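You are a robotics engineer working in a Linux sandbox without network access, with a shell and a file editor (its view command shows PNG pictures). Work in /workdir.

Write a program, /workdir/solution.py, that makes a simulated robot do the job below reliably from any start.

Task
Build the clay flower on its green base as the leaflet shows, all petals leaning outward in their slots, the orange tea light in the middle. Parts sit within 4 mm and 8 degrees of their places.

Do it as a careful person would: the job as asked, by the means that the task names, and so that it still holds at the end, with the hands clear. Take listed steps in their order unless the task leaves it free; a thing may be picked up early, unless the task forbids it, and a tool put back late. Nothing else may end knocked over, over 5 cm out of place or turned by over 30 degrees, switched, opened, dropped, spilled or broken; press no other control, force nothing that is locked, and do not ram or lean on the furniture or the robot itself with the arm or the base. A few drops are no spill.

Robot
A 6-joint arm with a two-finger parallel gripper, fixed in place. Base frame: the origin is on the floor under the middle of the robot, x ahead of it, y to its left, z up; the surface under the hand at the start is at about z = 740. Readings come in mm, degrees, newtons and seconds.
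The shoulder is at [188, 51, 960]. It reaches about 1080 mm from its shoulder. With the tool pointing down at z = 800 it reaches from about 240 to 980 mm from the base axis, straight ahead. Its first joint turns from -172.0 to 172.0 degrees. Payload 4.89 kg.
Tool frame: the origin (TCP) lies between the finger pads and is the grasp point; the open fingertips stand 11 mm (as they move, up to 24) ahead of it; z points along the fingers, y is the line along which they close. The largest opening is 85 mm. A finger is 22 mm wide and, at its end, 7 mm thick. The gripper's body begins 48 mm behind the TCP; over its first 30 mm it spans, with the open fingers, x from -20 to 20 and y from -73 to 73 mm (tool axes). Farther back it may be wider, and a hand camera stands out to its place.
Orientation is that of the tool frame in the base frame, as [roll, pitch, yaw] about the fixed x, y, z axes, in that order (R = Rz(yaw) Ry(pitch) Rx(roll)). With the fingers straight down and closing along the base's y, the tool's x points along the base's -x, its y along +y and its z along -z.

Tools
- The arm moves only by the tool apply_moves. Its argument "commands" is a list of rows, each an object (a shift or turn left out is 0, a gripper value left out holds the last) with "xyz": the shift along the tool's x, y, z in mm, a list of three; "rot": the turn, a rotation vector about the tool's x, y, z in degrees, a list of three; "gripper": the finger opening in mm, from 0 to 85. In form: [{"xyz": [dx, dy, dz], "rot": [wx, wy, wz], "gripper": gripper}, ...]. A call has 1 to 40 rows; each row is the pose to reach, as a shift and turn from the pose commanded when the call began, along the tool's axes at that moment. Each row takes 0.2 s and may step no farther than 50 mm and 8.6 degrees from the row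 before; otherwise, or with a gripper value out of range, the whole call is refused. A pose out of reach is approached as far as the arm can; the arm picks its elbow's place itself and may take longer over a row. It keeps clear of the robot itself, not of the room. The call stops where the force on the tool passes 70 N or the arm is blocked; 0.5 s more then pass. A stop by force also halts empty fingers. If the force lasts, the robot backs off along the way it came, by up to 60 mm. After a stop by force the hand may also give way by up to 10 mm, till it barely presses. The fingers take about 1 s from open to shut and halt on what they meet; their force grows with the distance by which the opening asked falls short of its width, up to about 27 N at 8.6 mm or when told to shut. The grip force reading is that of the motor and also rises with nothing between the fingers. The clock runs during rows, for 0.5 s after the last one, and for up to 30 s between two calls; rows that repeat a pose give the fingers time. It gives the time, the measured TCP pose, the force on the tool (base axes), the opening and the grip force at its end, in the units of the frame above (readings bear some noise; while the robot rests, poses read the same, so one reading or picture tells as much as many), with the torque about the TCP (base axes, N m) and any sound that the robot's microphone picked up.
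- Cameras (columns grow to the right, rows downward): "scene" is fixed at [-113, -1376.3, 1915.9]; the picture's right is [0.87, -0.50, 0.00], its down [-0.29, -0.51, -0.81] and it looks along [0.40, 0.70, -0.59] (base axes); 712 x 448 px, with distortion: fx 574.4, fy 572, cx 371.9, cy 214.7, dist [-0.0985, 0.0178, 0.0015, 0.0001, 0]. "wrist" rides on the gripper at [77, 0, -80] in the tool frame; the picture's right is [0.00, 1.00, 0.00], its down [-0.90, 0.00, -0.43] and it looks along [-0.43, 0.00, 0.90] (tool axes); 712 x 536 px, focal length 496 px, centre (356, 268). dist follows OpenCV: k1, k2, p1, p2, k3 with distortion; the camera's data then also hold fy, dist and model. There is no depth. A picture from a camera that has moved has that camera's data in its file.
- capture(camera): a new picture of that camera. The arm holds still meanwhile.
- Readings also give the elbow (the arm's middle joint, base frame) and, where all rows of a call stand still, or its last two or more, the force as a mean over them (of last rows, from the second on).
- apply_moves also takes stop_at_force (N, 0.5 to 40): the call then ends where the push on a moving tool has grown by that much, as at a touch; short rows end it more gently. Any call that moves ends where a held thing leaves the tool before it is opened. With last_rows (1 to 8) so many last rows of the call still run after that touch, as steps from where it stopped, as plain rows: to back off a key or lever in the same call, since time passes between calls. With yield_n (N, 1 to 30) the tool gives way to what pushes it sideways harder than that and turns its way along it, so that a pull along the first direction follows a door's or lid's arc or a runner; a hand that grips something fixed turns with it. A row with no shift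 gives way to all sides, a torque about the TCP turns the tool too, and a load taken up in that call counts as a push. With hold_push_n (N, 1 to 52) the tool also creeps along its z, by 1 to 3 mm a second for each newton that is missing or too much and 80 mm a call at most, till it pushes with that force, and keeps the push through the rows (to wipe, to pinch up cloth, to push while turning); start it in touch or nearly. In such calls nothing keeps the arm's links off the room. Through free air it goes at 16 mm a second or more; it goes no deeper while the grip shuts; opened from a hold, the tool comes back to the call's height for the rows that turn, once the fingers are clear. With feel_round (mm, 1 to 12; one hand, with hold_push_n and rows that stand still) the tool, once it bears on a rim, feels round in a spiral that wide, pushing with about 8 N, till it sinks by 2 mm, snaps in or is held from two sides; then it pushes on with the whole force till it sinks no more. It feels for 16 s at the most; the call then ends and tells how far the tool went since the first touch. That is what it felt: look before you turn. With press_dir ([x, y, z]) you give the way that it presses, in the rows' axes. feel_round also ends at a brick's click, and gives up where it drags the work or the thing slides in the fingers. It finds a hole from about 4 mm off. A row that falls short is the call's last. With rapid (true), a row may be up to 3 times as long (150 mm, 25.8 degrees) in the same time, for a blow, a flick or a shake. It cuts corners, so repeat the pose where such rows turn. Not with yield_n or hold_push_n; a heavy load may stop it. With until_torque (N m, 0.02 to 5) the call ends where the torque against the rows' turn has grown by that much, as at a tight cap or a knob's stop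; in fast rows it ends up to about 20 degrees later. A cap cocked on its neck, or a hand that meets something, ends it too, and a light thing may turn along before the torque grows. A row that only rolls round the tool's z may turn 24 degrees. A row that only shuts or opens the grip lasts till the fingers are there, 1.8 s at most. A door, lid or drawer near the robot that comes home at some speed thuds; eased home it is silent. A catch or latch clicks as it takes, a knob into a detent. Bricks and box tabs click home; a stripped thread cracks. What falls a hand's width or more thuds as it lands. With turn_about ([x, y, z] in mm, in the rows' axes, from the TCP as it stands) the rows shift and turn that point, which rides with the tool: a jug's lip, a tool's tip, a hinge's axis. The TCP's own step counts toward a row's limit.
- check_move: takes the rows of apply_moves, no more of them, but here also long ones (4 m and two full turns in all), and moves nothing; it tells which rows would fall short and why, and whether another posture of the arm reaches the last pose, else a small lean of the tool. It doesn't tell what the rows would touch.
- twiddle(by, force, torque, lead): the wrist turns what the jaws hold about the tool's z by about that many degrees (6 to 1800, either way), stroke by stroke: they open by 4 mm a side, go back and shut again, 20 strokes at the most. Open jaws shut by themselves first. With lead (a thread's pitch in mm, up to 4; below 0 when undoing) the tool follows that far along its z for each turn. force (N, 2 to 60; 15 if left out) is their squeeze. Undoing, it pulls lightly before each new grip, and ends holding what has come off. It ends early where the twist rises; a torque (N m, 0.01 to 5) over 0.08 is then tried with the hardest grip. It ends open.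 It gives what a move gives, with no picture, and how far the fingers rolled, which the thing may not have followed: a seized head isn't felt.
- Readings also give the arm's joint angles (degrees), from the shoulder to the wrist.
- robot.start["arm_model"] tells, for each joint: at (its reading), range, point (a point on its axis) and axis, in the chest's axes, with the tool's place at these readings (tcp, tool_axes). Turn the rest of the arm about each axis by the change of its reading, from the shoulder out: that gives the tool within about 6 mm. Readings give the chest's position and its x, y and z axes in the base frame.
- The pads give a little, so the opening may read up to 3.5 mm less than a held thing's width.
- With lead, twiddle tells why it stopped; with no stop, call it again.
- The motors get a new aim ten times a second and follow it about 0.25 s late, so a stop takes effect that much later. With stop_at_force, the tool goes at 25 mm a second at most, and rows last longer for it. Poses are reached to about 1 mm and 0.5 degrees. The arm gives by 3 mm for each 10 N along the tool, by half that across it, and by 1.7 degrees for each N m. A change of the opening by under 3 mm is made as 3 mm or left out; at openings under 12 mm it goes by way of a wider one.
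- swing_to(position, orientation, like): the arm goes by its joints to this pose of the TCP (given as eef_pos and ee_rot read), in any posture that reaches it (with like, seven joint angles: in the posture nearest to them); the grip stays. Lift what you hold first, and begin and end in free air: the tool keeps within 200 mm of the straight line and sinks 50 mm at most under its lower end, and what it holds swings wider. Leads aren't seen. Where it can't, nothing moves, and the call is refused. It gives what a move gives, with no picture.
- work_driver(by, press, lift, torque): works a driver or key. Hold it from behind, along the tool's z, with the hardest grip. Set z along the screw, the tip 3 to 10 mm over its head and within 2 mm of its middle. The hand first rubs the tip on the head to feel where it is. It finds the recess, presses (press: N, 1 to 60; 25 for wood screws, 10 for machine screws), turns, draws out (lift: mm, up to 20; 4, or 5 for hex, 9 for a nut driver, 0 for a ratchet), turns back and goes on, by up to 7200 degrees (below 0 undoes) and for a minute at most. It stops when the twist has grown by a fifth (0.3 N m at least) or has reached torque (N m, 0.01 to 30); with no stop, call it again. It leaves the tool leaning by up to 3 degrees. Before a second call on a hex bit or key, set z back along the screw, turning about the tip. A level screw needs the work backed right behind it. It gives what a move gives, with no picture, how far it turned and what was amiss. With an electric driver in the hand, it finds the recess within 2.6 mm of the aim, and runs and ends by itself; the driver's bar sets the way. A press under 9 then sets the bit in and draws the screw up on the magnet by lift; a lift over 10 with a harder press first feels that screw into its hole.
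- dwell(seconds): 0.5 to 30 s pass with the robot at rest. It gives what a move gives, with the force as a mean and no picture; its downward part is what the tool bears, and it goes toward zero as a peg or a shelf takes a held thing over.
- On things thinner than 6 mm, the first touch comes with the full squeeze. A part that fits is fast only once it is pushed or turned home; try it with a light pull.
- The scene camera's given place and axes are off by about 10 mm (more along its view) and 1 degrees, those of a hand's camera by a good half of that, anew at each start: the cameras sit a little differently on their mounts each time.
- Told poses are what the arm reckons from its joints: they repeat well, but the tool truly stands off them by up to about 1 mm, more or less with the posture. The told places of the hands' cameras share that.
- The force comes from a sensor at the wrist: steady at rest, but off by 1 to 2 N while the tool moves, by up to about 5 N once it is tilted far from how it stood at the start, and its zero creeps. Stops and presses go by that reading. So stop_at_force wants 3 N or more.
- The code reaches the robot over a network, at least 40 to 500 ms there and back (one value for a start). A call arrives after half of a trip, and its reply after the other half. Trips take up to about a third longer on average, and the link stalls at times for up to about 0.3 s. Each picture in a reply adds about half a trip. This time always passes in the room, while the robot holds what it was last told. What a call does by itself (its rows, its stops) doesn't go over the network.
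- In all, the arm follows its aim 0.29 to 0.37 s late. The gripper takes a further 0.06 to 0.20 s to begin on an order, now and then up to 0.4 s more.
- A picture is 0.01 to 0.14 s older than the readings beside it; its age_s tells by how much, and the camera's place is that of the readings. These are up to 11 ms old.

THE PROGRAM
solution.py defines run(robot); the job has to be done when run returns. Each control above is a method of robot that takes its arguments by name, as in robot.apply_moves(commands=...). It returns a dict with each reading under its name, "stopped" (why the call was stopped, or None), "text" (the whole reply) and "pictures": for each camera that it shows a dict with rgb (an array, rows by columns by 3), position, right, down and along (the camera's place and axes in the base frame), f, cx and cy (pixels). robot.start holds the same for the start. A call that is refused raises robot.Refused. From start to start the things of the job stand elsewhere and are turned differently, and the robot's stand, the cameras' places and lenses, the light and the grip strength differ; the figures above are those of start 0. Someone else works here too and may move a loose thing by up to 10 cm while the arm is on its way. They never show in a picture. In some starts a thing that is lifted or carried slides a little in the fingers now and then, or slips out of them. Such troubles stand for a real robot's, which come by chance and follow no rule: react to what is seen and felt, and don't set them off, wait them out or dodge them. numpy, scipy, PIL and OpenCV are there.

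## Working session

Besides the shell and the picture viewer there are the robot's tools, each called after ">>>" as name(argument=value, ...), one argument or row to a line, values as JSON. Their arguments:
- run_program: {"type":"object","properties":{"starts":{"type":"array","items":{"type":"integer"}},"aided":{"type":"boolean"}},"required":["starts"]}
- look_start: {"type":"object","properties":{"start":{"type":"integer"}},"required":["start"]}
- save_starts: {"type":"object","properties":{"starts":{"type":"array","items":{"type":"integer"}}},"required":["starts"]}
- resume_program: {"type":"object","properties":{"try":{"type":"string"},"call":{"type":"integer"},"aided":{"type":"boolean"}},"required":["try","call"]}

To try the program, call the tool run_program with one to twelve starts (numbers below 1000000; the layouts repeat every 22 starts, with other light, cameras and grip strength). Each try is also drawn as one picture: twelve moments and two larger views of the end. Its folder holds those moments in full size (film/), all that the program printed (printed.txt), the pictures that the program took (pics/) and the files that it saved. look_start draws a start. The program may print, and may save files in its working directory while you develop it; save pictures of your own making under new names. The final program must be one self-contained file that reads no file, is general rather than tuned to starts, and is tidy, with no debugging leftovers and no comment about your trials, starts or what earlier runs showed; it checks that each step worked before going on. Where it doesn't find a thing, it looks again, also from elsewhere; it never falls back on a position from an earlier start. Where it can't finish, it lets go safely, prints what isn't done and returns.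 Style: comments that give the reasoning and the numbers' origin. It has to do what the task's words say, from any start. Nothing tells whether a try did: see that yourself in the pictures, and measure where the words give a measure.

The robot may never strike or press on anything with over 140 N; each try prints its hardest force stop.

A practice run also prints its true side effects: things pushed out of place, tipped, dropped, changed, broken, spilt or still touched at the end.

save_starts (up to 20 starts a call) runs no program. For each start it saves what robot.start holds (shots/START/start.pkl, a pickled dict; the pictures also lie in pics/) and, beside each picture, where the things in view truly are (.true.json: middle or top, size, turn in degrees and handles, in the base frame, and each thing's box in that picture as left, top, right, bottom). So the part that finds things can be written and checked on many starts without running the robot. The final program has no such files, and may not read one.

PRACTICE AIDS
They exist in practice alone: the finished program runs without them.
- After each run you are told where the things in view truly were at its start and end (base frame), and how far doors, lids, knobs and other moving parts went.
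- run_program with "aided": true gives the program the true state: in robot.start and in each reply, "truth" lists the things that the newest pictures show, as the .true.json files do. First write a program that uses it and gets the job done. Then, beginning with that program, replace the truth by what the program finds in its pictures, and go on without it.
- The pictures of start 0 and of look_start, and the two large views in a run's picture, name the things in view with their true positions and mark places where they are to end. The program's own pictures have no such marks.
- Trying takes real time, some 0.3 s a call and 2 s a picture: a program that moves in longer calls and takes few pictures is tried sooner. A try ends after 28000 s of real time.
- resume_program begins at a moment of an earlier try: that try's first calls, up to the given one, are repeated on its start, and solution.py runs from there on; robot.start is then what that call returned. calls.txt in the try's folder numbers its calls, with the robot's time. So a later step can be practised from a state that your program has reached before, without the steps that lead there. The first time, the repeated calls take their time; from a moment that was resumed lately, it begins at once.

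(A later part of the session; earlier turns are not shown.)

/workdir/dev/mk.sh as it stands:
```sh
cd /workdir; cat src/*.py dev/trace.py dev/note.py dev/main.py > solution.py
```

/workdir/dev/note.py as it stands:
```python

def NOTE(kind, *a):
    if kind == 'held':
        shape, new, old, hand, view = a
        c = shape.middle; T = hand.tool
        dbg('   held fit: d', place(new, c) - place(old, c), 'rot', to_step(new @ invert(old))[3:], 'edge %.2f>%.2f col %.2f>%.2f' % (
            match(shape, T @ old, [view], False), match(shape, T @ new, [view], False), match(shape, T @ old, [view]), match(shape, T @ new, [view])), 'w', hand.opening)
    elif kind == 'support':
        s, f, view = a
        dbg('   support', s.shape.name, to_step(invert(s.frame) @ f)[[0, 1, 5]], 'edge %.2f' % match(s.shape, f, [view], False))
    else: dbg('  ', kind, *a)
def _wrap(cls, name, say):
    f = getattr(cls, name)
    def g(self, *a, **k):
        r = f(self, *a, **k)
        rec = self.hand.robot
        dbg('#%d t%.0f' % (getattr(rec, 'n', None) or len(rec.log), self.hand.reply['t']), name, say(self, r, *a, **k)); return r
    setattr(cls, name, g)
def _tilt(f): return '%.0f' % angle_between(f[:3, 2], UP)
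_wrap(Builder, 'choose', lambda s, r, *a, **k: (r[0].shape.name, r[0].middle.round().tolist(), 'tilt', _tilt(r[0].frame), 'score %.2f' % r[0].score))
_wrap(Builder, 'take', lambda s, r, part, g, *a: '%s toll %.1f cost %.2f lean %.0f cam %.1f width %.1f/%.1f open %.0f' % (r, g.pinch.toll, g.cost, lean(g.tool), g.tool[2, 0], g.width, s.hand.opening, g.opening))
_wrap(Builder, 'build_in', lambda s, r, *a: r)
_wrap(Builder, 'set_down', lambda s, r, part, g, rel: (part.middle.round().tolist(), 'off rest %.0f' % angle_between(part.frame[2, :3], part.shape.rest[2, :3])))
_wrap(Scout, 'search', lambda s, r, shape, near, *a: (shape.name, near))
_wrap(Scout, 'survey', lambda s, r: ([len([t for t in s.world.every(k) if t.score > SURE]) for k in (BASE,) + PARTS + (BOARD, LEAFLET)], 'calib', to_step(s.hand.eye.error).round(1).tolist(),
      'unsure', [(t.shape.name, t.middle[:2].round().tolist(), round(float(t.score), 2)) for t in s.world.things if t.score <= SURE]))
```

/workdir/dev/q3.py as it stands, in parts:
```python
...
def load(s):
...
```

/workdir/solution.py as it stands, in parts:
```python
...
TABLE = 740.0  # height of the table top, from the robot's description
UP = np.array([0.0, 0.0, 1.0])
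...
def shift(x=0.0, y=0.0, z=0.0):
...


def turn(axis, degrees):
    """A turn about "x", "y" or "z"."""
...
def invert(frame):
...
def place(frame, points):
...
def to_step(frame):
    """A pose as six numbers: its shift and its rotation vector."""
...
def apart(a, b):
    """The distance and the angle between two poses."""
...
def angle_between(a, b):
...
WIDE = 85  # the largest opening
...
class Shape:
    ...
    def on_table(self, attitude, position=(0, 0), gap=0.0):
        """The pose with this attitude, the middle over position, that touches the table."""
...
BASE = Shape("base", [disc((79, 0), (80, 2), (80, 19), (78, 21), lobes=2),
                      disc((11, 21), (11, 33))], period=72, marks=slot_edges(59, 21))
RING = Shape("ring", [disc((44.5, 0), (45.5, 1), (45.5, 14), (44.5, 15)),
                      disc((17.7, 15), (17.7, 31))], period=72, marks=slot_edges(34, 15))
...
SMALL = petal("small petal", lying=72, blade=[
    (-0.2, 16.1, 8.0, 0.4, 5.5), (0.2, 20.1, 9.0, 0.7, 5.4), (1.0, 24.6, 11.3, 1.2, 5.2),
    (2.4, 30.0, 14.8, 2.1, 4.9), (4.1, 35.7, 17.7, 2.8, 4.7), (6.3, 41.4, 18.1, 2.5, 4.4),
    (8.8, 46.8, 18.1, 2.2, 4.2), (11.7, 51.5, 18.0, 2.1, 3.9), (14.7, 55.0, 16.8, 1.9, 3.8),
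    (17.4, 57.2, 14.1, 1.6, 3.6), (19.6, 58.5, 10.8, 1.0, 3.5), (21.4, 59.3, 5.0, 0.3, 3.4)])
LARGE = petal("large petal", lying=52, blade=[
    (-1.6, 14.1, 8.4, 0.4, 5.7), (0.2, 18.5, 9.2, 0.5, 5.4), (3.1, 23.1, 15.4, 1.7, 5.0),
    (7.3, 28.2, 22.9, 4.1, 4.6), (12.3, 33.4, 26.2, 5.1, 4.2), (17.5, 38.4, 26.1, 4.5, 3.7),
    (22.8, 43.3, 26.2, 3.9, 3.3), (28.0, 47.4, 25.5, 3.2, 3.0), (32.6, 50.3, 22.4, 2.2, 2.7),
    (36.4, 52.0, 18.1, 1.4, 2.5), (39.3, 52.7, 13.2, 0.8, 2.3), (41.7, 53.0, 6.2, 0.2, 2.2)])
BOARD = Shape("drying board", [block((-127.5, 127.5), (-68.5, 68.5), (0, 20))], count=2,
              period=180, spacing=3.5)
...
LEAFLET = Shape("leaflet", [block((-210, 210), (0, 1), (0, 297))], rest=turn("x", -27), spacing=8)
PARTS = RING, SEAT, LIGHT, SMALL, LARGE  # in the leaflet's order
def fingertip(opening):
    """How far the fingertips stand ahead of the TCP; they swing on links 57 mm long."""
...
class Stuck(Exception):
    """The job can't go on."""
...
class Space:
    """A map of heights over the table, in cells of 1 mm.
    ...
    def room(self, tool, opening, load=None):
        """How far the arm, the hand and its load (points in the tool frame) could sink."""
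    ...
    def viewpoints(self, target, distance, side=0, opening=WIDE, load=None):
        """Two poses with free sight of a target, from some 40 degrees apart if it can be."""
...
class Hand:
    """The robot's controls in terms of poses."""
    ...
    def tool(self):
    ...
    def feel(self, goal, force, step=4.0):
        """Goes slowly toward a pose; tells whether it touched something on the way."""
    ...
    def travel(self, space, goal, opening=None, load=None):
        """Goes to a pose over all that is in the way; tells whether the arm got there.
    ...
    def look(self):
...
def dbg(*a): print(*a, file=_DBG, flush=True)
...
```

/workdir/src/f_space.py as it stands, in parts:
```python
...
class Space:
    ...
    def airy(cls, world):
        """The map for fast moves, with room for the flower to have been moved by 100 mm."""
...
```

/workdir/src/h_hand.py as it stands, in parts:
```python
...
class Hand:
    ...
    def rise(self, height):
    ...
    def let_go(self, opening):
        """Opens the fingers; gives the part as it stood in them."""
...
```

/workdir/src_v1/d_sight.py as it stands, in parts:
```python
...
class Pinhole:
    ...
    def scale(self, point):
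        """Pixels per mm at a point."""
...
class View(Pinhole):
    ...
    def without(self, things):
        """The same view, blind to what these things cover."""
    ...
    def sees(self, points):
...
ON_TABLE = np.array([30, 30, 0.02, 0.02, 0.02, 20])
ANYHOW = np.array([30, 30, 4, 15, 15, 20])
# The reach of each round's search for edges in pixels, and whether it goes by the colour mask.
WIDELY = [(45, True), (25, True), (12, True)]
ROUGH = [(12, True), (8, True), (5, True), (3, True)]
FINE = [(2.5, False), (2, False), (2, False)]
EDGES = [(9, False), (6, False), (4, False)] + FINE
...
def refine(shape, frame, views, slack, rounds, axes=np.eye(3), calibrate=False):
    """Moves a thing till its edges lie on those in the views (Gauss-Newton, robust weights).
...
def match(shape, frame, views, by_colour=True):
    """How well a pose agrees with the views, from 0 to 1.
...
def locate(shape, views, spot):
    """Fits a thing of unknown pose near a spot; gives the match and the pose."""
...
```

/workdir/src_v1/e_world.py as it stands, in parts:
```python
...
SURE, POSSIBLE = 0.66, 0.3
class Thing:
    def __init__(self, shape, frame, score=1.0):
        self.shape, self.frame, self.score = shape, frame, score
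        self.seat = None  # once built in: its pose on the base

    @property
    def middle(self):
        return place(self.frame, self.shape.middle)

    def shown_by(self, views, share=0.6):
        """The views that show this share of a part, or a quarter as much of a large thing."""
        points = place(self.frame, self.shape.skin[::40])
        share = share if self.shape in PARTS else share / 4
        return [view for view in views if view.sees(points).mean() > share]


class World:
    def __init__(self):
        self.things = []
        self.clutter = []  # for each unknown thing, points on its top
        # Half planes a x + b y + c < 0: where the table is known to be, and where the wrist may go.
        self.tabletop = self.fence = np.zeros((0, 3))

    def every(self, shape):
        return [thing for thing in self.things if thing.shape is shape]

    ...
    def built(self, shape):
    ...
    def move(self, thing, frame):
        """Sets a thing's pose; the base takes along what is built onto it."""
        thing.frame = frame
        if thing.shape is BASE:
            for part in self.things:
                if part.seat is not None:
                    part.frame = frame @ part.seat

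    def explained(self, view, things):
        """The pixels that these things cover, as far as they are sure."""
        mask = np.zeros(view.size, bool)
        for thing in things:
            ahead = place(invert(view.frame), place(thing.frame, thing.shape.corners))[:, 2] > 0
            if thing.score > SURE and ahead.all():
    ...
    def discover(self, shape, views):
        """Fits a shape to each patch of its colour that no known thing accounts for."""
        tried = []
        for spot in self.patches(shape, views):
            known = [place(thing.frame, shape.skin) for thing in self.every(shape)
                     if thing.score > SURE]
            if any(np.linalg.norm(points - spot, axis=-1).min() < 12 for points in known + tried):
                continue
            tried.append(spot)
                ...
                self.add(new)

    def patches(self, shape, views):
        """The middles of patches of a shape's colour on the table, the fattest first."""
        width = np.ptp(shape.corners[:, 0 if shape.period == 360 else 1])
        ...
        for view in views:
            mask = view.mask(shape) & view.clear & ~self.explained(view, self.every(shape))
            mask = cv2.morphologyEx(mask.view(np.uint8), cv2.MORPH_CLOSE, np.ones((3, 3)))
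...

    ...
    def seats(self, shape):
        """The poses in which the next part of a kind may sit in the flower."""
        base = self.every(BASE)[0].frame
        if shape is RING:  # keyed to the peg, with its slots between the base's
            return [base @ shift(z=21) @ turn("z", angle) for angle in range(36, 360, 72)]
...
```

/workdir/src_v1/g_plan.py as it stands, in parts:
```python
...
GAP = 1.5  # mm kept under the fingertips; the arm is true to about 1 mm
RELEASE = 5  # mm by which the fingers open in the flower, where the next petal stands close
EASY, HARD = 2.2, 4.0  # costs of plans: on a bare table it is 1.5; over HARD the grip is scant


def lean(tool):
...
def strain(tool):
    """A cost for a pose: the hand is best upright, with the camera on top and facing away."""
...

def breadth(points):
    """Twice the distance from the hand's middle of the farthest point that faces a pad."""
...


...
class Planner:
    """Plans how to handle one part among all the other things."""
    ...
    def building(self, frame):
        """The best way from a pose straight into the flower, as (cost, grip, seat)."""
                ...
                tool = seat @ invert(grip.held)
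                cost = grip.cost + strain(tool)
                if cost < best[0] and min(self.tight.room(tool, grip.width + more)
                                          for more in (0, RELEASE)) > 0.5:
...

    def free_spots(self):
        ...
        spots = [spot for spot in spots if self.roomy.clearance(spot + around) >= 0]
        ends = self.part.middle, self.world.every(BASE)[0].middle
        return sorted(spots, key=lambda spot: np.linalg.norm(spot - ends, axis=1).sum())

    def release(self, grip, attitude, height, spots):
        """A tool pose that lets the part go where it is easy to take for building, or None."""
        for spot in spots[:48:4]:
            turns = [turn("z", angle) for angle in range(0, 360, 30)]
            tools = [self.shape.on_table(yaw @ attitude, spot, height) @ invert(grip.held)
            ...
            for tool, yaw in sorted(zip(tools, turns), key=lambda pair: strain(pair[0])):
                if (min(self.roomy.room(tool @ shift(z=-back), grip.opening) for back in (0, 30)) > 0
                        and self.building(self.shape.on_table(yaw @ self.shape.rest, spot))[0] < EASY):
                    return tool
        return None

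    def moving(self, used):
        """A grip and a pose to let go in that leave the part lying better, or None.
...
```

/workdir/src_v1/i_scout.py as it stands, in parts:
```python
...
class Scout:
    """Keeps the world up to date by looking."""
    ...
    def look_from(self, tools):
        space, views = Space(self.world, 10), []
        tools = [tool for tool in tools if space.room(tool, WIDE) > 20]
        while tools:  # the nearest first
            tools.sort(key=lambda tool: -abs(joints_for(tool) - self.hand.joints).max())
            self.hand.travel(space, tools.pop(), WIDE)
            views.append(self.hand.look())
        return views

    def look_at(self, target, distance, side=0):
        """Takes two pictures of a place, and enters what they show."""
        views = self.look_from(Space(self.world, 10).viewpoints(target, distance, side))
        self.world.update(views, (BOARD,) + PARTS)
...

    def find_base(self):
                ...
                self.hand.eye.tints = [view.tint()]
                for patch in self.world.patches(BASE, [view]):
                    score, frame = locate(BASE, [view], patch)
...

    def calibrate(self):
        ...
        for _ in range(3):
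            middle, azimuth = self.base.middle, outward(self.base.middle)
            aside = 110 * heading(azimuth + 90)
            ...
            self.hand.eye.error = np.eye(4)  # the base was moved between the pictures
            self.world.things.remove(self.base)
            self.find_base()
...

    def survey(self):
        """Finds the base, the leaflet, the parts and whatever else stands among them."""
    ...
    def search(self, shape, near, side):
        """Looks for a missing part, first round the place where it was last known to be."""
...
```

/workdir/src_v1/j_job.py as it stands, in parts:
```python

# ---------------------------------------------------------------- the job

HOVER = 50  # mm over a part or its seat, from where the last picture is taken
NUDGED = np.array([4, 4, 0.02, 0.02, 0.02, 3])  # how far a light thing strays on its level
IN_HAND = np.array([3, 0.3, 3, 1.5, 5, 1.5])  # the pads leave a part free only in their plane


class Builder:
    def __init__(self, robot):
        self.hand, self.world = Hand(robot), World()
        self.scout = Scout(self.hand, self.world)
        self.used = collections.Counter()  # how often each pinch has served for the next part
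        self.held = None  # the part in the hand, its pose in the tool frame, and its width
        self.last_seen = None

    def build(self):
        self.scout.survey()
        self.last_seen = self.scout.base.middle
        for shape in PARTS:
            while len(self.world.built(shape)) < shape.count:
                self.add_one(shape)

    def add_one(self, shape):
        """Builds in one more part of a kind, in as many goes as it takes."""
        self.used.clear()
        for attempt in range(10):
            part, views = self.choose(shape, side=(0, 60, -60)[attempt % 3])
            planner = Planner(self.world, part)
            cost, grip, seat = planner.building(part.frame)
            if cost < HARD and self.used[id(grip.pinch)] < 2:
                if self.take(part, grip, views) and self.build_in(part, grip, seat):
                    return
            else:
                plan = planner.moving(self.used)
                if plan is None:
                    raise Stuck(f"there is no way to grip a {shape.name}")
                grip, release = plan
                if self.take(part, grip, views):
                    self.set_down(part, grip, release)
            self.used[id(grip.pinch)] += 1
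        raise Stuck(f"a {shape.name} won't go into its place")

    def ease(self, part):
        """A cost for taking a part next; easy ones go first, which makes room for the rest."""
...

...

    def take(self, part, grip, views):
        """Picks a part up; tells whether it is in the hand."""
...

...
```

```bash
cd /workdir && python3 - <<'E'
def sub(path,old,new,count=1):
    s=open(path).read()
    assert s.count(old)>=1,(path,old)
    open(path,'w').write(s.replace(old,new) if count==0 else s.replace(old,new,count))

# ---- sight
sub('src/d_sight.py','''ANYHOW = np.array([30, 30, 4, 15, 15, 20])
''','''ANYHOW = np.array([30, 30, 4, 15, 15, 20])
NUDGED = np.array([2, 2, 0.02, 0.02, 0.02, 2])
SEATED = np.array([1, 1, 1, 2, 1, 1])  # the play of a part in its place
IN_HAND = np.array([3, 0.3, 3, 1.5, 5, 1.5])  # the pads leave a part free only in their plane
''')
open('src/d_sight.py','a').write('''

def fit_in_hand(shape, held, view):
    """The match and the pose in the tool frame of a part that may have slid in the fingers."""
    pinch, fits = view.tool @ shift(z=fingertip(view.opening) - 8), []
    slides = itertools.product((0, -5, 5), (0, -5, 5), (0, -10, 10, -20, 20))
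    for x, z, angle in sorted(slides, key=np.linalg.norm):
        frame = pinch @ shift(x, 0, z) @ turn("y", angle) @ invert(pinch) @ view.tool @ held
        frame = refine(shape, frame, [view], IN_HAND, EDGES, view.tool[:3, :3])
        # Held up, white clay is in its own shade and loses its colour.
        score = match(shape, frame, [view], shape is not SMALL)
        fits.append((score - 0.004 * np.linalg.norm([x, z, angle]), invert(view.tool) @ frame))
        if fits[0][0] > 0.75:
            break
    return max(fits, key=lambda fit: fit[0])
''')

# ---- world
sub('src/e_world.py','''    def every(self, shape):''','''    @property
    def base(self):
        return self.every(BASE)[0]

    @property
    def flower(self):
        """The parts that are built onto the base."""
        return [thing for thing in self.things if thing.seat is not None]

    def every(self, shape):''')
sub('src/e_world.py','''        thing.frame = frame
        if thing.shape is BASE:
            for part in self.things:
                if part.seat is not None:
                    part.frame = frame @ part.seat
''','''        thing.frame = frame
        if thing.shape is BASE:
            for part in self.flower:
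                part.frame = frame @ part.seat

    def build_in(self, shape, seat):
        """Enters a part as built in; let go, a petal leans out as far as its slot allows."""
        part = Thing(shape, seated(shape, seat))
        part.seat = invert(self.base.frame) @ part.frame
        self.things.append(part)
''')
sub('src/e_world.py','''class World:''','''def seated(shape, seat):
    """A part's pose once it is let go: a petal leans out by the 5 degrees that its slot allows."""
    return seat @ shift(z=6) @ turn("x", -5) @ shift(z=-6) if shape in (SMALL, LARGE) else seat


class World:''')
sub('src/e_world.py','''        """Enters a part as built in; let go, a petal leans out as far as its slot allows."""
''','')
sub('src/e_world.py','''        base = self.every(BASE)[0].frame
''','''        base = self.base.frame
''')
s=open('src/e_world.py').read().rstrip('\n')+'''

    def fit_flower(self, views):
        """Fits the base and the ring on it anew; tells whether the views show them."""
        base, first = self.base, self.base.frame
        for spot in [None] + self.patches(BASE, views, hidden=[]):
            if spot is not None:  # it has been moved; of its five like poses, take the nearest
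                found = locate(BASE, views, spot)[1]
                self.move(base, min((found @ turn("z", angle) for angle in range(0, 360, 72)),
                                    key=lambda turned: apart(turned, first)[1]))
            bare = [view.without(self.flower) for view in views]
            frame = refine(BASE, base.frame, bare, ON_TABLE, ROUGH + FINE)
            NOTE("base", to_step(invert(first) @ frame)[[0, 1, 5]], "%.2f" % match(BASE, frame, bare))
            if match(BASE, frame, bare) > 0.55:
                break
        else:
            self.move(base, first)
            return False
        self.move(base, frame)
        for ring in self.built(RING):  # it has play on its peg
            bare = [view.without([part for part in self.flower if part is not ring])
                    for view in views]
            fitted = refine(RING, ring.frame, bare, NUDGED, EDGES[2:])
            NOTE("ring", to_step(invert(shift(z=21)) @ invert(frame) @ fitted)[[0, 1, 5]], "%.2f" % match(RING, fitted, bare, False))
            if match(RING, fitted, bare, False) > 0.6:
                ring.frame, ring.seat = fitted, invert(frame) @ fitted
        return True

    def evidence(self, shape, frame, views):
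        """How well the views bear out a part in a place of the flower."""
        part = Thing(shape, frame)
        others = [other for other in self.flower if apart(other.frame, frame)[0] > 5]
        views = [view.without([other for other in others
                               if view.scale(other.middle) > view.scale(part.middle)])
                 for view in views]
        fitted = refine(shape, frame, views, SEATED, EDGES[1:], frame[:3, :3])
        return match(shape, fitted, views, False), match(shape, fitted, views), to_step(invert(frame) @ fitted)
'''
open('src/e_world.py','w').write(s)
sub('src/e_world.py','''        for spot in self.patches(shape, views):''','''        for spot in self.patches(shape, views, self.every(shape)):''')
sub('src/e_world.py','''    def patches(self, shape, views):
        """The middles of patches of a shape's colour on the table, the fattest first."""''','''    def patches(self, shape, views, hidden):
        """The middles of patches of a shape's colour beside some things, the fattest first."""''')
sub('src/e_world.py','~self.explained(view, self.every(shape))','~self.explained(view, hidden)')

# ---- plan
sub('src/g_plan.py','self.world.every(BASE)[0].middle','self.world.base.middle')
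sub('src/g_plan.py','''EASY, HARD = 2.2, 4.0  # costs of plans: on a bare table it is 1.5; over HARD the grip is scant
''','''EASY, HARD = 2.2, 4.5  # costs of plans: on a bare table it is 1.5; over HARD the grip is scant
BLIND = 0.9  # the added cost of a grip in which a petal's blade hides its tab from the camera
''')
sub('src/g_plan.py','''                cost = grip.cost + strain(tool)
''','''                blind = self.shape in (SMALL, LARGE) and grip.held[0, 1] > 0
                cost = grip.cost + strain(tool) + BLIND * blind
''')
sub('src/g_plan.py','''        for spot in spots[:48:4]:
''','''        best = EASY + BLIND, None
        for count, spot in enumerate(spots[:48:4]):
''')
sub('src/g_plan.py','''                if (min(self.roomy.room(tool @ shift(z=-back), grip.opening) for back in (0, 30)) > 0
                        and self.building(self.shape.on_table(yaw @ self.shape.rest, spot))[0] < EASY):
                    return tool
        return None
''','''                if min(self.roomy.room(tool @ shift(z=-back), grip.opening) for back in (0, 30)) > 0:
                    cost = self.building(self.shape.on_table(yaw @ self.shape.rest, spot))[0]
                    if cost < EASY:
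                        return tool
                    best = min(best, (cost, tool), key=lambda plan: plan[0])
            if count > 0 and best[1] is not None:
                break
        return best[1]
''')

# ---- scout
sub('src/i_scout.py','''    @property
    def base(self):
        return self.world.every(BASE)[0]

''','''    def go(self, goal, opening=WIDE):
        return self.hand.travel(Space.airy(self.world), goal, opening)

''')
sub('src/i_scout.py','self.base.','self.world.base.',0)
sub('src/i_scout.py','remove(self.base)','remove(self.world.base)')
sub('src/i_scout.py','space.room(tool, WIDE) > 20','space.room(tool, *self.hand.bulk) > 20')
sub('src/i_scout.py','''            self.hand.travel(space, tools.pop(), WIDE)
            views.append(self.hand.look())
        return views
''','''            self.go(tools.pop())
            views.append(self.hand.look().without(self.hand.carried))
        return views

    def look_round(self, target, distance, side):
        space = Space(self.world, 10)
        return self.look_from(space.viewpoints(target, distance, side, self.hand.bulk))
''')
sub('src/i_scout.py','self.look_from(Space(self.world, 10).viewpoints(target, distance, side))','self.look_round(target, distance, side)')
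sub('src/i_scout.py','self.world.patches(BASE, [view])','self.world.patches(BASE, [view], [])')
s=open('src/i_scout.py').read().rstrip('\n')+'''

    def inspect(self):
        """Measures the flower anew, and checks that its parts are in their places."""
        world = self.world
        for distance, side in (280, 0), (450, 60), (450, -60):
            views = self.look_round(world.base.middle + 20 * UP, distance, side)
            if world.fit_flower(views):
                break
        else:
            raise Stuck("the flower can't be found")
        for shape in PARTS:
            NOTE(shape.name, ["%.2f/%.2f" % world.evidence(shape, part.frame, views)[:2] for part in world.built(shape)],
                 ["%.2f/%.2f" % world.evidence(shape, seated(shape, seat), views)[:2] for seat in world.seats(shape)[:5 if shape.count > 1 else 1]] if len(world.built(shape)) < shape.count else "")
            if len(world.built(shape)) < shape.count:
                break
'''
open('src/i_scout.py','w').write(s)

s=open('src/j_job.py').read()
choose=s[s.index('    def ease(self'):s.index('    def take(self')].replace('self.scout.base','self.world.base')
open('src/j_job.py','w').write('''

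# ---------------------------------------------------------------- the job

HOVER = 50  # mm over a part or its seat, from where the last picture is taken
HOME = 4  # mm over its seat within which a part is in; the shallowest socket is 6.5 mm deep
# A part slides in over its chamfers from about 1.3 mm off. Where it doesn't, it is tried round
# about, first along the seat's y, since that is what the camera tells least well.
ROUND_ABOUT = [(0, 0), (0, 2), (0, -2), (1.7, 0), (-1.7, 0), (0, 4), (0, -4)]


class Builder:
    def __init__(self, robot):
        self.hand, self.world = Hand(robot), World()
        self.scout = Scout(self.hand, self.world)
        self.used = collections.Counter()  # how often each pinch has served for the next part
        self.last_seen = None

    def build(self):
        self.scout.survey()
        self.last_seen = self.world.base.middle
        for shape in PARTS:
            while len(self.world.built(shape)) < shape.count:
                self.add_one(shape)

    def add_one(self, shape):
        """Builds in one more part of a kind, in as many goes as it takes."""
        self.used.clear()
        count = len(self.world.built(shape))
        for attempt in range(12):
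            try:
                self.handle(*self.choose(shape, side=(0, 60, -60)[attempt % 3]))
            except Dropped:
                NOTE("dropped", self.hand.tool[:3, 3])
                self.last_seen = self.hand.tool[:3, 3] * (1, 1, 0) + TABLE * UP
                self.hand.rise(HOVER)
                self.scout.search(shape, self.last_seen, 0)
            except Bumped:
                NOTE("bumped", self.hand.tool[:3, 3])
                self.hand.rise(2 * HOVER)
                self.scout.inspect()
            if len(self.world.built(shape)) > count:
                return
        raise Stuck(f"a {shape.name} won't go into its place")

    def handle(self, part, views):
        """Takes a part into the flower, or else to where it is easier to take."""
        planner = Planner(self.world, part)
        cost, grip, seat = planner.building(part.frame)
        if cost > HARD or self.used[id(grip.pinch)] >= 3:
            seat, plan = None, planner.moving(self.used)
            if plan is None:
                raise Stuck(f"there is no way to grip a {part.shape.name}")
            grip, release = plan
        self.used[id(grip.pinch)] += 1
        if not self.take(part, grip):
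            return
        try:
            if seat is None:
                self.set_down(grip, release)
            else:
                self.build_in(grip, seat)
        finally:
            if self.hand.load:  # whatever went wrong, the place that it came from is free
                self.set_down(grip, grip.tool, anyway=True)
        if seat is not None:
            self.scout.inspect()

'''+choose+'''    def take(self, part, grip):
        """Picks a part up; tells whether it is in the hand."""
        hand, shape = self.hand, part.shape
        if not self.scout.go(shift(z=HOVER) @ grip.tool, grip.opening):
            return False
        view = hand.look()
        frame = refine(shape, part.frame, [view], NUDGED, EDGES[1:])
        NOTE("before", to_step(invert(part.frame) @ frame)[:3], "%.2f" % match(shape, frame, [view], False))
        if match(shape, frame, [view], False) < 0.4:
            return False  # it has been moved meanwhile
        if hand.feel(grip.tool, 5):
            if hand.tool[2, 3] > grip.tool[2, 3] + 3:
                hand.rise(HOVER)
                return False
            hand.rise(GAP)
        hand.grip(grip.width - 12)  # from 8.6 mm short of the width, the squeeze is full
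        if hand.empty or abs(hand.opening - grip.width) > 6:
            hand.grip(grip.opening)
            hand.rise(HOVER)
            return False
        hand.load = Thing(shape, invert(hand.tool) @ part.frame)
        self.world.things.remove(part)
        hand.rise(HOVER)
        return True

    def set_down(self, grip, release, anyway=False):
        """Lets the part go on the table, unless it meets something on its way down."""
        hand = self.hand
        if not self.scout.go(shift(z=HOVER) @ release) and not anyway:
            return
        hand.feel(shift(z=-0.5) @ release, 4)
        if hand.tool[2, 3] > release[2, 3] + 12 and not anyway:
            return
        self.world.things.append(hand.let_go(grip.opening))
        hand.move(hand.tool @ shift(z=-30))

    def build_in(self, grip, seat):
        """Carries the part over its seat, aims by a last picture, and puts it in."""
        hand, world, shape = self.hand, self.world, self.hand.load.shape
        support = world.built(RING)[0] if shape is SMALL else world.base
        seat = invert(support.frame) @ seat
        for attempt in range(3):
            if attempt > 0:
                self.scout.inspect()
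            if not self.scout.go(shift(z=HOVER) @ support.frame @ seat @ invert(hand.load.frame)):
                return
            view = hand.look()
            score, held = fit_in_hand(shape, hand.load.frame, view)
            NOTE("held", shape, held, hand.load.frame, hand, view, score)
            if score < 0.4:
                return
            hand.load.frame = held
            around = view.without(hand.carried + world.flower)
            flower = refine(BASE, world.base.frame, [around], NUDGED, ROUGH[2:])
            NOTE("there", "%.2f" % match(BASE, flower, [around]))
            if attempt == 0 and match(BASE, flower, [around]) < 0.3:
                continue  # the flower seems to have been moved
            target = self.aim(support, seat, view)
            goal = target @ invert(held)
            if Space(world, 1).room(goal, hand.opening + RELEASE) < 0:
                return  # it has slid so far that the hand would meet the flower
            if self.insert(goal, target):
                hand.let_go(max(grip.width, hand.opening) + RELEASE)
                world.build_in(shape, support.frame @ seat)
                hand.rise(HOVER + 10)
                return

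    def aim(self, support, seat, view):
        """The seat's pose as this view shows it; the arm errs by about 1 mm in each posture.

        A view in which the part hides its seat shows too little to go by.
        """
        others = [part for part in self.world.flower if part is not support]
        view = view.without(self.hand.carried + others)
        frame = refine(support.shape, support.frame, [view], NUDGED, ROUGH[2:] + FINE)
        slots = view.sees(place(frame, support.shape.marks[0])).sum()
        score = match(support.shape, frame, [view], False)
        NOTE("support", support.shape.name, to_step(invert(support.frame @ seat) @ frame @ seat)[[0, 1, 5]], slots, "%.2f" % score, "blind" * blind(self.hand.load.shape, self.hand.load.frame))
        if blind(self.hand.load.shape, self.hand.load.frame) or slots < 20 or score < 0.65:
            frame = support.frame
        return frame @ seat

    def insert(self, goal, target):
        """Lowers the part by feel; tells whether it went all the way down."""
        hand, free = self.hand, self.hand.force
        if hand.feel(shift(z=20) @ goal, 5):
            hand.rise(HOVER)
            return False
        for x, y in ROUND_ABOUT:
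            aim = shift(*target[:3, :3] @ (x, y, 0)) @ goal
            hand.move(shift(z=hand.tool[2, 3] - aim[2, 3]) @ aim)
            for _ in range(3):
                hand.feel(shift(z=-6) @ aim, 8)
                height, sideways = hand.tool[2, 3] - goal[2, 3], (hand.force - free) * (1, 1, 0)
                NOTE("insert", (x, y), place(invert(target), place(hand.tool, hand.load.frame[:3, 3])), target[:3, :3].T @ (hand.force - free))
                if height < 1 or np.linalg.norm(sideways) < 1.5:
                    break
                # It rubs on one side. The arm gives by 0.15 mm/N, and the fingers as much again.
                aim = shift(*0.3 * sideways) @ aim
                hand.move(shift(z=height) @ aim)
            if height < HOME:
                return True
            hand.move(shift(z=18) @ aim)
        hand.rise(HOVER)
        return False


def run(robot):
    builder = Builder(robot)
    try:
        builder.build()
    except Stuck as trouble:
        print("Not done:", trouble)
''')
sub('src/g_plan.py','''                blind = self.shape in (SMALL, LARGE) and grip.held[0, 1] > 0
                cost = grip.cost + strain(tool) + BLIND * blind
''','''                cost = grip.cost + strain(tool) + BLIND * blind(self.shape, grip.held)
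''')
sub('src/g_plan.py','''def breadth(points):''','''def blind(shape, held):
    """Whether a petal is held with its blade bent toward the camera, which hides its tab."""
    return shape in (SMALL, LARGE) and held[0, 1] > 0


def breadth(points):''')
sub('src/g_plan.py','''BLIND = 0.9  # the added cost of a grip in which a petal's blade hides its tab from the camera''','''BLIND = 0.9  # the added cost of putting a petal in without seeing its tab''')
open('dev/note.py','w').write('''

def NOTE(kind, *a):
    if kind == 'held':
        shape, new, old, hand, view, score = a
        c = shape.middle; T = hand.tool
        dbg('   held fit: d', place(new, c) - place(old, c), 'rot', to_step(new @ invert(old))[3:], 'edge %.2f>%.2f score %.2f' % (
            match(shape, T @ old, [view], False), match(shape, T @ new, [view], False), score), 'w', hand.opening)
    else: dbg('  ', kind, *a)
def _wrap(cls, name, say):
    f = getattr(cls, name)
    def g(self, *a, **k):
        r = f(self, *a, **k)
        rec = self.hand.robot
        dbg('#%d t%.0f' % (getattr(rec, 'n', None) or len(rec.log), self.hand.reply['t']), name, say(self, r, *a, **k)); return r
    setattr(cls, name, g)
def _tilt(f): return '%.0f' % angle_between(f[:3, 2], UP)
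_wrap(Builder, 'choose', lambda s, r, *a, **k: (r[0].shape.name, r[0].middle.round().tolist(), 'tilt', _tilt(r[0].frame), 'score %.2f' % r[0].score))
_wrap(Builder, 'take', lambda s, r, part, g, *a: '%s toll %.1f cost %.2f lean %.0f cam %.1f width %.1f/%.1f open %.0f' % (r, g.pinch.toll, g.cost, lean(g.tool), g.tool[2, 0], g.width, s.hand.opening, g.opening))
_wrap(Builder, 'build_in', lambda s, r, *a: 'HOLDING' if s.hand.load else len(s.world.flower))
_wrap(Builder, 'set_down', lambda s, r, g, rel, **k: ('HOLDING' if s.hand.load else s.world.things[-1].middle.round().tolist(), k))
_wrap(Scout, 'search', lambda s, r, shape, near, *a: (shape.name, near))
_wrap(Scout, 'inspect', lambda s, r: '')
_wrap(Scout, 'survey', lambda s, r: ([len([t for t in s.world.every(k) if t.score > SURE]) for k in (BASE,) + PARTS + (BOARD, LEAFLET)], 'calib', to_step(s.hand.eye.error).round(1).tolist(),
      'unsure', [(t.shape.name, t.middle[:2].round().tolist(), round(float(t.score), 2)) for t in s.world.things if t.score <= SURE]))
''')
E
sh dev/mk.sh && python3 -c "
import ast;ast.parse(open('/workdir/solution.py').read())" && python3 -m pyflakes solution.py 2>&1 | head
```

```text
python3.13: No module named pyflakes
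```

>>> run_program(
  starts=[3],
  aided=true,
)

```text
start 3: the program ran to its end; ended at 334 s after 155 calls; force stops 0; side effects: none; picture: runs/017_start3/film.png
truly, at the start (base frame, mm): clay flower base middle [482.0, 581.0, 756.0], turned -130.0 degrees; clay petal ring middle [204.0, 579.0, 755.0], turned -177.0 degrees; clay candle seat middle [749.0, 484.0, 751.0], turned -40.0 degrees; orange tea light middle [465.0, 328.0, 747.0], turned 54.0 degrees; large clay petal middle [390.0, 444.0, 743.0], turned 135.0 degrees; large clay petal middle [99.0, 859.0, 743.0], turned 82.0 degrees; large clay petal middle [358.0, 695.0, 753.0], turned -84.0 degrees; large clay petal middle [265.0, 872.0, 755.0], turned -124.0 degrees; large clay petal middle [111.0, 698.0, 743.0], turned 88.0 degrees; small clay petal middle [470.0, 372.0, 744.0], turned 109.0 degrees; small clay petal middle [871.0, 425.0, 744.0], turned -118.0 degrees; small clay petal middle [640.0, 220.0, 744.0], turned -79.0 degrees; small clay petal middle [327.0, 472.0, 744.0], turned -102.0 degrees; small clay petal middle [554.0, 274.0, 744.0], turned 137.0 degrees; large petal drying board middle [351.0, 791.0, 750.0], turned -38.0 degrees; small petal drying board middle [679.0, 400.0, 750.0], turned -45.0 degrees
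truly, at the end (base frame, mm): clay flower base middle [482.0, 581.0, 756.0], turned -130.0 degrees; clay petal ring middle [481.0, 582.0, 776.0], turned 158.0 degrees; clay candle seat middle [481.0, 582.0, 793.0], turned -25.0 degrees; orange tea light middle [481.0, 582.0, 805.0], turned 37.0 degrees; large clay petal middle [390.0, 444.0, 743.0], turned 135.0 degrees; large clay petal middle [99.0, 859.0, 743.0], turned 82.0 degrees; large clay petal middle [265.0, 872.0, 755.0], turned -124.0 degrees; small clay petal middle [470.0, 372.0, 744.0], turned 109.0 degrees; small clay petal middle [871.0, 425.0, 744.0], turned -118.0 degrees; small clay petal middle [640.0, 220.0, 744.0], turned -79.0 degrees; small clay petal middle [327.0, 472.0, 744.0], turned -102.0 degrees; small clay petal middle [554.0, 274.0, 744.0], turned 137.0 degrees; small petal drying board middle [679.0, 400.0, 750.0], turned -45.0 degrees; large petal drying board middle [351.0, 791.0, 750.0], turned -38.0 degrees; flower leaflet middle [709.0, 729.0, 873.0], turned -43.0 degrees
 g
    r = f(self, *a, **k)
  File "solution.py", line 1670, in build_in
    target = self.aim(support, seat, view)
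  File "solution.py", line 1690, in aim
    NOTE("support", support.shape.name, to_step(invert(support.frame @ seat) @ frame @ seat)[[0, 1, 5]], slots, "%.2f" % score, "blind" * blind(self.hand.load.shape, self.hand.load.frame))
                                                                                                                                ~~~~~~~~^~~~~~~~~~~~~~~~~~~~~~~~~~~~~~~~~~~~~~~~~~~~~~~~~~~
TypeError: can't multiply sequence by non-int of type 'numpy.bool'
```

```bash
cd /workdir && sed -i 's/"blind" \* blind(self.hand.load.shape, self.hand.load.frame))/"blind" * int(blind(self.hand.load.shape, self.hand.load.frame)))/' src/j_job.py && sh dev/mk.sh && cut -c1-150 runs/017_start3/dbg.txt | head -50
```

```text
#54 t109 survey ([1, 1, 1, 1, 5, 5, 2, 1], 'calib', [-2.5, 4.7, 1.5, -0.0, -0.4, -0.4], 'unsure', [('small petal', [-170.0, 480.0], 0.47), ('small pet
#60 t122 choose ('ring', [204.0, 579.0, 756.0], 'tilt', '0', 'score 0.72')
   before [-0.04  0.08  0.  ] 0.75
#66 t138 take True toll 0.0 cost 0.24 lean 0 cam 0.0 width 35.4/36.0 open 55
   held fit: d [ 0.52  0.25 -0.86] rot [-0.03  0.43  0.05] edge 0.66>0.88 score 0.87 w 36.0
   there 0.93
   support base [-0.17  0.19  0.03] 113 0.94 
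   insert (0, 0) [-0.09  0.07  0.96] [-0.19 -0.07  1.4 ]
#75 t157 build_in 1
   base [ 0.22 -0.09  0.  ] 0.88
   ring [  0.49   0.04 -35.88] 0.87
   ring ['0.87/0.80'] 
   candle seat [] ['0.52/0.00']
#79 t164 inspect 
#84 t174 choose ('candle seat', [749.0, 485.0, 751.0], 'tilt', '0', 'score 0.93')
   before [ 0.44 -0.21  0.  ] 0.96
#90 t194 take True toll 0.0 cost 0.25 lean 0 cam 0.0 width 47.0/46.8 open 67
   held fit: d [-0.16  0.15 -1.09] rot [-0.18  1.07 -0.05] edge 0.93>0.98 score 0.92 w 46.8
   there 0.94
   support base [-0.19  0.15  0.02] 138 0.95 
   insert (0, 0) [-0.11  0.24  1.39] [0.56 0.58 1.5 ]
#99 t214 build_in 2
   base [-0.21  0.02 -0.01] 0.87
   ring [  0.05   0.01 -35.89] 0.87
   ring ['0.87/0.79'] 
   candle seat ['0.94/0.89'] 
   tea light [] ['0.64/0.15']
#105 t223 inspect 
#112 t235 choose ('tea light', [465.0, 328.0, 747.0], 'tilt', '0', 'score 0.89')
   before [-0.04  0.06  0.  ] 0.77
#118 t252 take True toll 0.0 cost 0.33 lean 0 cam 0.0 width 38.0/38.4 open 58
   held fit: d [ 0.04  0.53 -0.99] rot [ 1.71 -0.47  0.01] edge 0.65>0.87 score 0.85 w 38.4
   there 0.93
   support base [-0.22  0.43  0.05] 151 0.93 
   insert (0, 0) [ 0.57 -0.26  1.9 ] [0.   0.73 1.8 ]
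#127 t271 build_in 3
   base [-0.28  0.18  0.09] 0.75
   ring [  0.18  -0.03 -35.83] 0.86
   ring ['0.86/0.75'] 
   candle seat ['0.94/0.82'] 
   tea light ['0.93/0.90'] 
   small petal [] ['0.37/0.00', '0.40/0.00', '0.46/0.00', '0.38/0.00', '0.35/0.00']
#132 t278 inspect 
#139 t292 choose ('small petal', [326.0, 472.0, 744.0], 'tilt', '72', 'score 0.89')
   before [0.2  0.19 0.58] 0.89
#145 t308 take True toll 0.0 cost 0.70 lean 40 cam 0.6 width 36.1/36.0 open 56
   held fit: d [-0.12  0.28 -0.33] rot [ 0.34  0.74 -0.04] edge 0.82>0.85 score 0.85 w 36.0
   there 0.87
#155 t334 set_down ([327.0, 472.0, 744.0], {'anyway': True})
Traceback (most recent call last):
```

>>> run_program(
  starts=[3,4,5,6],
  aided=true,
)

```text
start 3: the program ran to its end; ended at 1029 s after 455 calls; force stops 0; side effects: none; picture: runs/018_start3/film.png
truly, at the start (base frame, mm): clay flower base middle [482.0, 581.0, 756.0], turned -130.0 degrees; clay petal ring middle [204.0, 579.0, 755.0], turned -177.0 degrees; clay candle seat middle [749.0, 484.0, 751.0], turned -40.0 degrees; orange tea light middle [465.0, 328.0, 747.0], turned 54.0 degrees; large clay petal middle [390.0, 444.0, 743.0], turned 135.0 degrees; large clay petal middle [99.0, 859.0, 743.0], turned 82.0 degrees; large clay petal middle [358.0, 695.0, 753.0], turned -84.0 degrees; large clay petal middle [265.0, 872.0, 755.0], turned -124.0 degrees; large clay petal middle [111.0, 698.0, 743.0], turned 88.0 degrees; small clay petal middle [470.0, 372.0, 744.0], turned 109.0 degrees; small clay petal middle [871.0, 425.0, 744.0], turned -118.0 degrees; small clay petal middle [640.0, 220.0, 744.0], turned -79.0 degrees; small clay petal middle [327.0, 472.0, 744.0], turned -102.0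 degrees; small clay petal middle [554.0, 274.0, 744.0], turned 137.0 degrees; large petal drying board middle [351.0, 791.0, 750.0], turned -38.0 degrees; small petal drying board middle [679.0, 400.0, 750.0], turned -45.0 degrees
truly, at the end (base frame, mm): clay flower base middle [482.0, 581.0, 756.0], turned -130.0 degrees; clay petal ring middle [481.0, 582.0, 776.0], turned 158.0 degrees; clay candle seat middle [481.0, 582.0, 793.0], turned -25.0 degrees; orange tea light middle [482.0, 583.0, 805.0], turned 32.0 degrees; large clay petal middle [542.0, 530.0, 772.0], turned -130.0 degrees; large clay petal middle [549.0, 625.0, 772.0], turned -58.0 degrees; large clay petal middle [401.0, 588.0, 772.0], turned 86.0 degrees; large clay petal middle [451.0, 507.0, 772.0], turned 158.0 degrees; large clay petal middle [462.0, 660.0, 772.0], turned 14.0 degrees; small clay petal middle [447.0, 611.0, 791.0], turned 50.0 degrees; small clay petal middle [443.0, 558.0, 791.0], turned 122.0 degrees; small clay petal middle [526.0, 578.0, 791.0], turned -94.0 degrees; small clay petal middle [498.0, 624.0, 791.0], turned -22.0 degrees; small clay petal middle [492.0, 538.0, 791.0], turned -166.0 degrees; small petal drying board middle [679.0, 400.0, 750.0], turned -45.0 degrees; flower leaflet middle [709.0, 729.0, 873.0], turned -43.0 degrees

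start 4: the program ran to its end; ended at 1012 s after 499 calls; force stops 0; side effects: none; picture: runs/018_start4/film.png
truly, at the start (base frame, mm): clay flower base middle [358.0, 613.0, 756.0], turned -45.0 degrees; clay petal ring middle [155.0, 537.0, 755.0], turned 154.0 degrees; clay candle seat middle [450.0, 261.0, 751.0], turned 64.0 degrees; orange tea light middle [324.0, 477.0, 747.0], turned -36.0 degrees; large clay petal middle [24.0, 633.0, 743.0], turned -124.0 degrees; large clay petal middle [190.0, 714.0, 743.0], turned 48.0 degrees; large clay petal middle [552.0, 671.0, 743.0], turned -132.0 degrees; large clay petal middle [3.0, 764.0, 743.0], turned 79.0 degrees; large clay petal middle [224.0, 820.0, 753.0], turned -21.0 degrees; small clay petal middle [537.0, 297.0, 744.0], turned 164.0 degrees; small clay petal middle [469.0, 429.0, 744.0], turned -145.0 degrees; small clay petal middle [803.0, 359.0, 744.0], turned -167.0 degrees; small clay petal middle [628.0, 588.0, 753.0], turned 143.0 degrees; small clay petal middle [433.0, 761.0, 744.0], turned 102.0 degrees
truly, at the end (base frame, mm): clay flower base middle [358.0, 613.0, 756.0], turned -45.0 degrees; clay petal ring middle [357.0, 611.0, 776.0], turned 171.0 degrees; clay candle seat middle [357.0, 611.0, 793.0], turned 90.0 degrees; orange tea light middle [357.0, 612.0, 805.0], turned -35.0 degrees; large clay petal middle [321.0, 683.0, 772.0], turned 27.0 degrees; large clay petal middle [414.0, 669.0, 772.0], turned -45.0 degrees; large clay petal middle [429.0, 576.0, 772.0], turned -117.0 degrees; large clay petal middle [345.0, 532.0, 772.0], turned 171.0 degrees; large clay petal middle [278.0, 599.0, 772.0], turned 99.0 degrees; small clay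 petal middle [377.0, 571.0, 791.0], turned -154.0 degrees; small clay petal middle [401.0, 618.0, 791.0], turned -81.0 degrees; small clay petal middle [317.0, 633.0, 791.0], turned 63.0 degrees; small clay petal middle [364.0, 656.0, 791.0], turned -9.0 degrees; small clay petal middle [325.0, 580.0, 791.0], turned 135.0 degrees; small petal drying board middle [609.0, 471.0, 750.0], turned -45.0 degrees; flower leaflet middle [606.0, 838.0, 873.0], turned -43.0 degrees

start 5: the program ran to its end; ended at 1162 s after 539 calls; force stops 0; side effects: none; picture: runs/018_start5/film.png
truly, at the start (base frame, mm): clay flower base middle [355.0, 626.0, 756.0], turned -46.0 degrees; clay petal ring middle [134.0, 591.0, 755.0], turned 88.0 degrees; clay candle seat middle [518.0, 604.0, 751.0], turned -26.0 degrees; orange tea light middle [470.0, 762.0, 747.0], turned 48.0 degrees; large clay petal middle [119.0, 973.0, 753.0], turned -88.0 degrees; large clay petal middle [21.0, 891.0, 743.0], turned 25.0 degrees; large clay petal middle [270.0, 521.0, 743.0], turned -80.0 degrees; large clay petal middle [292.0, 912.0, 753.0], turned 171.0 degrees; large clay petal middle [407.0, 822.0, 743.0], turned 38.0 degrees; small clay petal middle [494.0, 309.0, 744.0], turned 81.0 degrees; small clay petal middle [386.0, 345.0, 744.0], turned -113.0 degrees; small clay petal middle [564.0, 690.0, 744.0], turned -39.0 degrees; small clay petal middle [727.0, 510.0, 744.0], turned 141.0 degrees; small clay petal middle [431.0, 472.0, 744.0], turned -76.0 degrees
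truly, at the end (base frame, mm): clay flower base middle [355.0, 626.0, 756.0], turned -46.0 degrees; clay petal ring middle [354.0, 625.0, 776.0], turned 98.0 degrees; clay candle seat middle [355.0, 625.0, 793.0], turned -94.0 degrees; orange tea light middle [355.0, 626.0, 805.0], turned 45.0 degrees; large clay petal middle [425.0, 587.0, 772.0], turned -118.0 degrees; large clay petal middle [341.0, 545.0, 772.0], turned 170.0 degrees; large clay petal middle [319.0, 697.0, 772.0], turned 26.0 degrees; large clay petal middle [411.0, 681.0, 772.0], turned -46.0 degrees; large clay petal middle [275.0, 613.0, 772.0], turned 98.0 degrees; small clay petal middle [399.0, 632.0, 791.0], turned -82.0 degrees; small clay petal middle [362.0, 670.0, 791.0], turned -10.0 degrees; small clay petal middle [322.0, 594.0, 791.0], turned 134.0 degrees; small clay petal middle [375.0, 585.0, 791.0], turned -154.0 degrees; small clay petal middle [315.0, 647.0, 791.0], turned 62.0 degrees; small petal drying board middle [609.0, 471.0, 750.0], turned -45.0 degrees; large petal drying board middle [214.0, 886.0, 750.0], turned -45.0 degrees

start 6: the program ran to its end; ended at 1224 s after 511 calls; force stops 0; side effects: none; picture: runs/018_start6/film.png
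truly, at the start (base frame, mm): clay flower base middle [414.0, 507.0, 756.0], turned -139.0 degrees; clay petal ring middle [224.0, 433.0, 755.0], turned -179.0 degrees; clay candle seat middle [531.0, 346.0, 751.0], turned 20.0 degrees; orange tea light middle [379.0, 342.0, 747.0], turned -105.0 degrees; large clay petal middle [175.0, 731.0, 743.0], turned 142.0 degrees; large clay petal middle [242.0, 979.0, 743.0], turned -123.0 degrees; large clay petal middle [37.0, 801.0, 743.0], turned -8.0 degrees; large clay petal middle [519.0, 656.0, 743.0], turned 171.0 degrees; large clay petal middle [169.0, 554.0, 743.0], turned -136.0 degrees; small clay petal middle [491.0, 260.0, 744.0], turned -128.0 degrees; small clay petal middle [519.0, 560.0, 744.0], turned 102.0 degrees; small clay petal middle [651.0, 601.0, 744.0], turned -49.0 degrees; small clay petal middle [753.0, 485.0, 744.0], turned 174.0 degrees; small clay petal middle [778.0, 193.0, 744.0], turned -164.0 degrees
truly, at the end (base frame, mm): clay flower base middle [414.0, 507.0, 756.0], turned -139.0 degrees; clay petal ring middle [413.0, 508.0, 776.0], turned 148.0 degrees; clay candle seat middle [413.0, 508.0, 793.0], turned 29.0 degrees; orange tea light middle [414.0, 508.0, 805.0], turned -99.0 degrees; large clay petal middle [406.0, 588.0, 772.0], turned 5.0 degrees; large clay petal middle [371.0, 439.0, 772.0], turned 149.0 degrees; large clay petal middle [335.0, 526.0, 772.0], turned 77.0 degrees; large clay petal middle [466.0, 447.0, 772.0], turned -139.0 degrees; large clay petal middle [487.0, 539.0, 772.0], turned -67.0 degrees; small clay petal middle [437.0, 546.0, 791.0], turned -32.0 degrees; small clay petal middle [416.0, 463.0, 791.0], turned -176.0 degrees; small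 clay petal middle [384.0, 542.0, 791.0], turned 40.0 degrees; small clay petal middle [371.0, 491.0, 791.0], turned 112.0 degrees; small clay petal middle [457.0, 497.0, 791.0], turned -104.0 degrees; small petal drying board middle [679.0, 400.0, 750.0], turned -45.0 degrees; large petal drying board middle [297.0, 782.0, 750.0], turned -45.0 degrees
```

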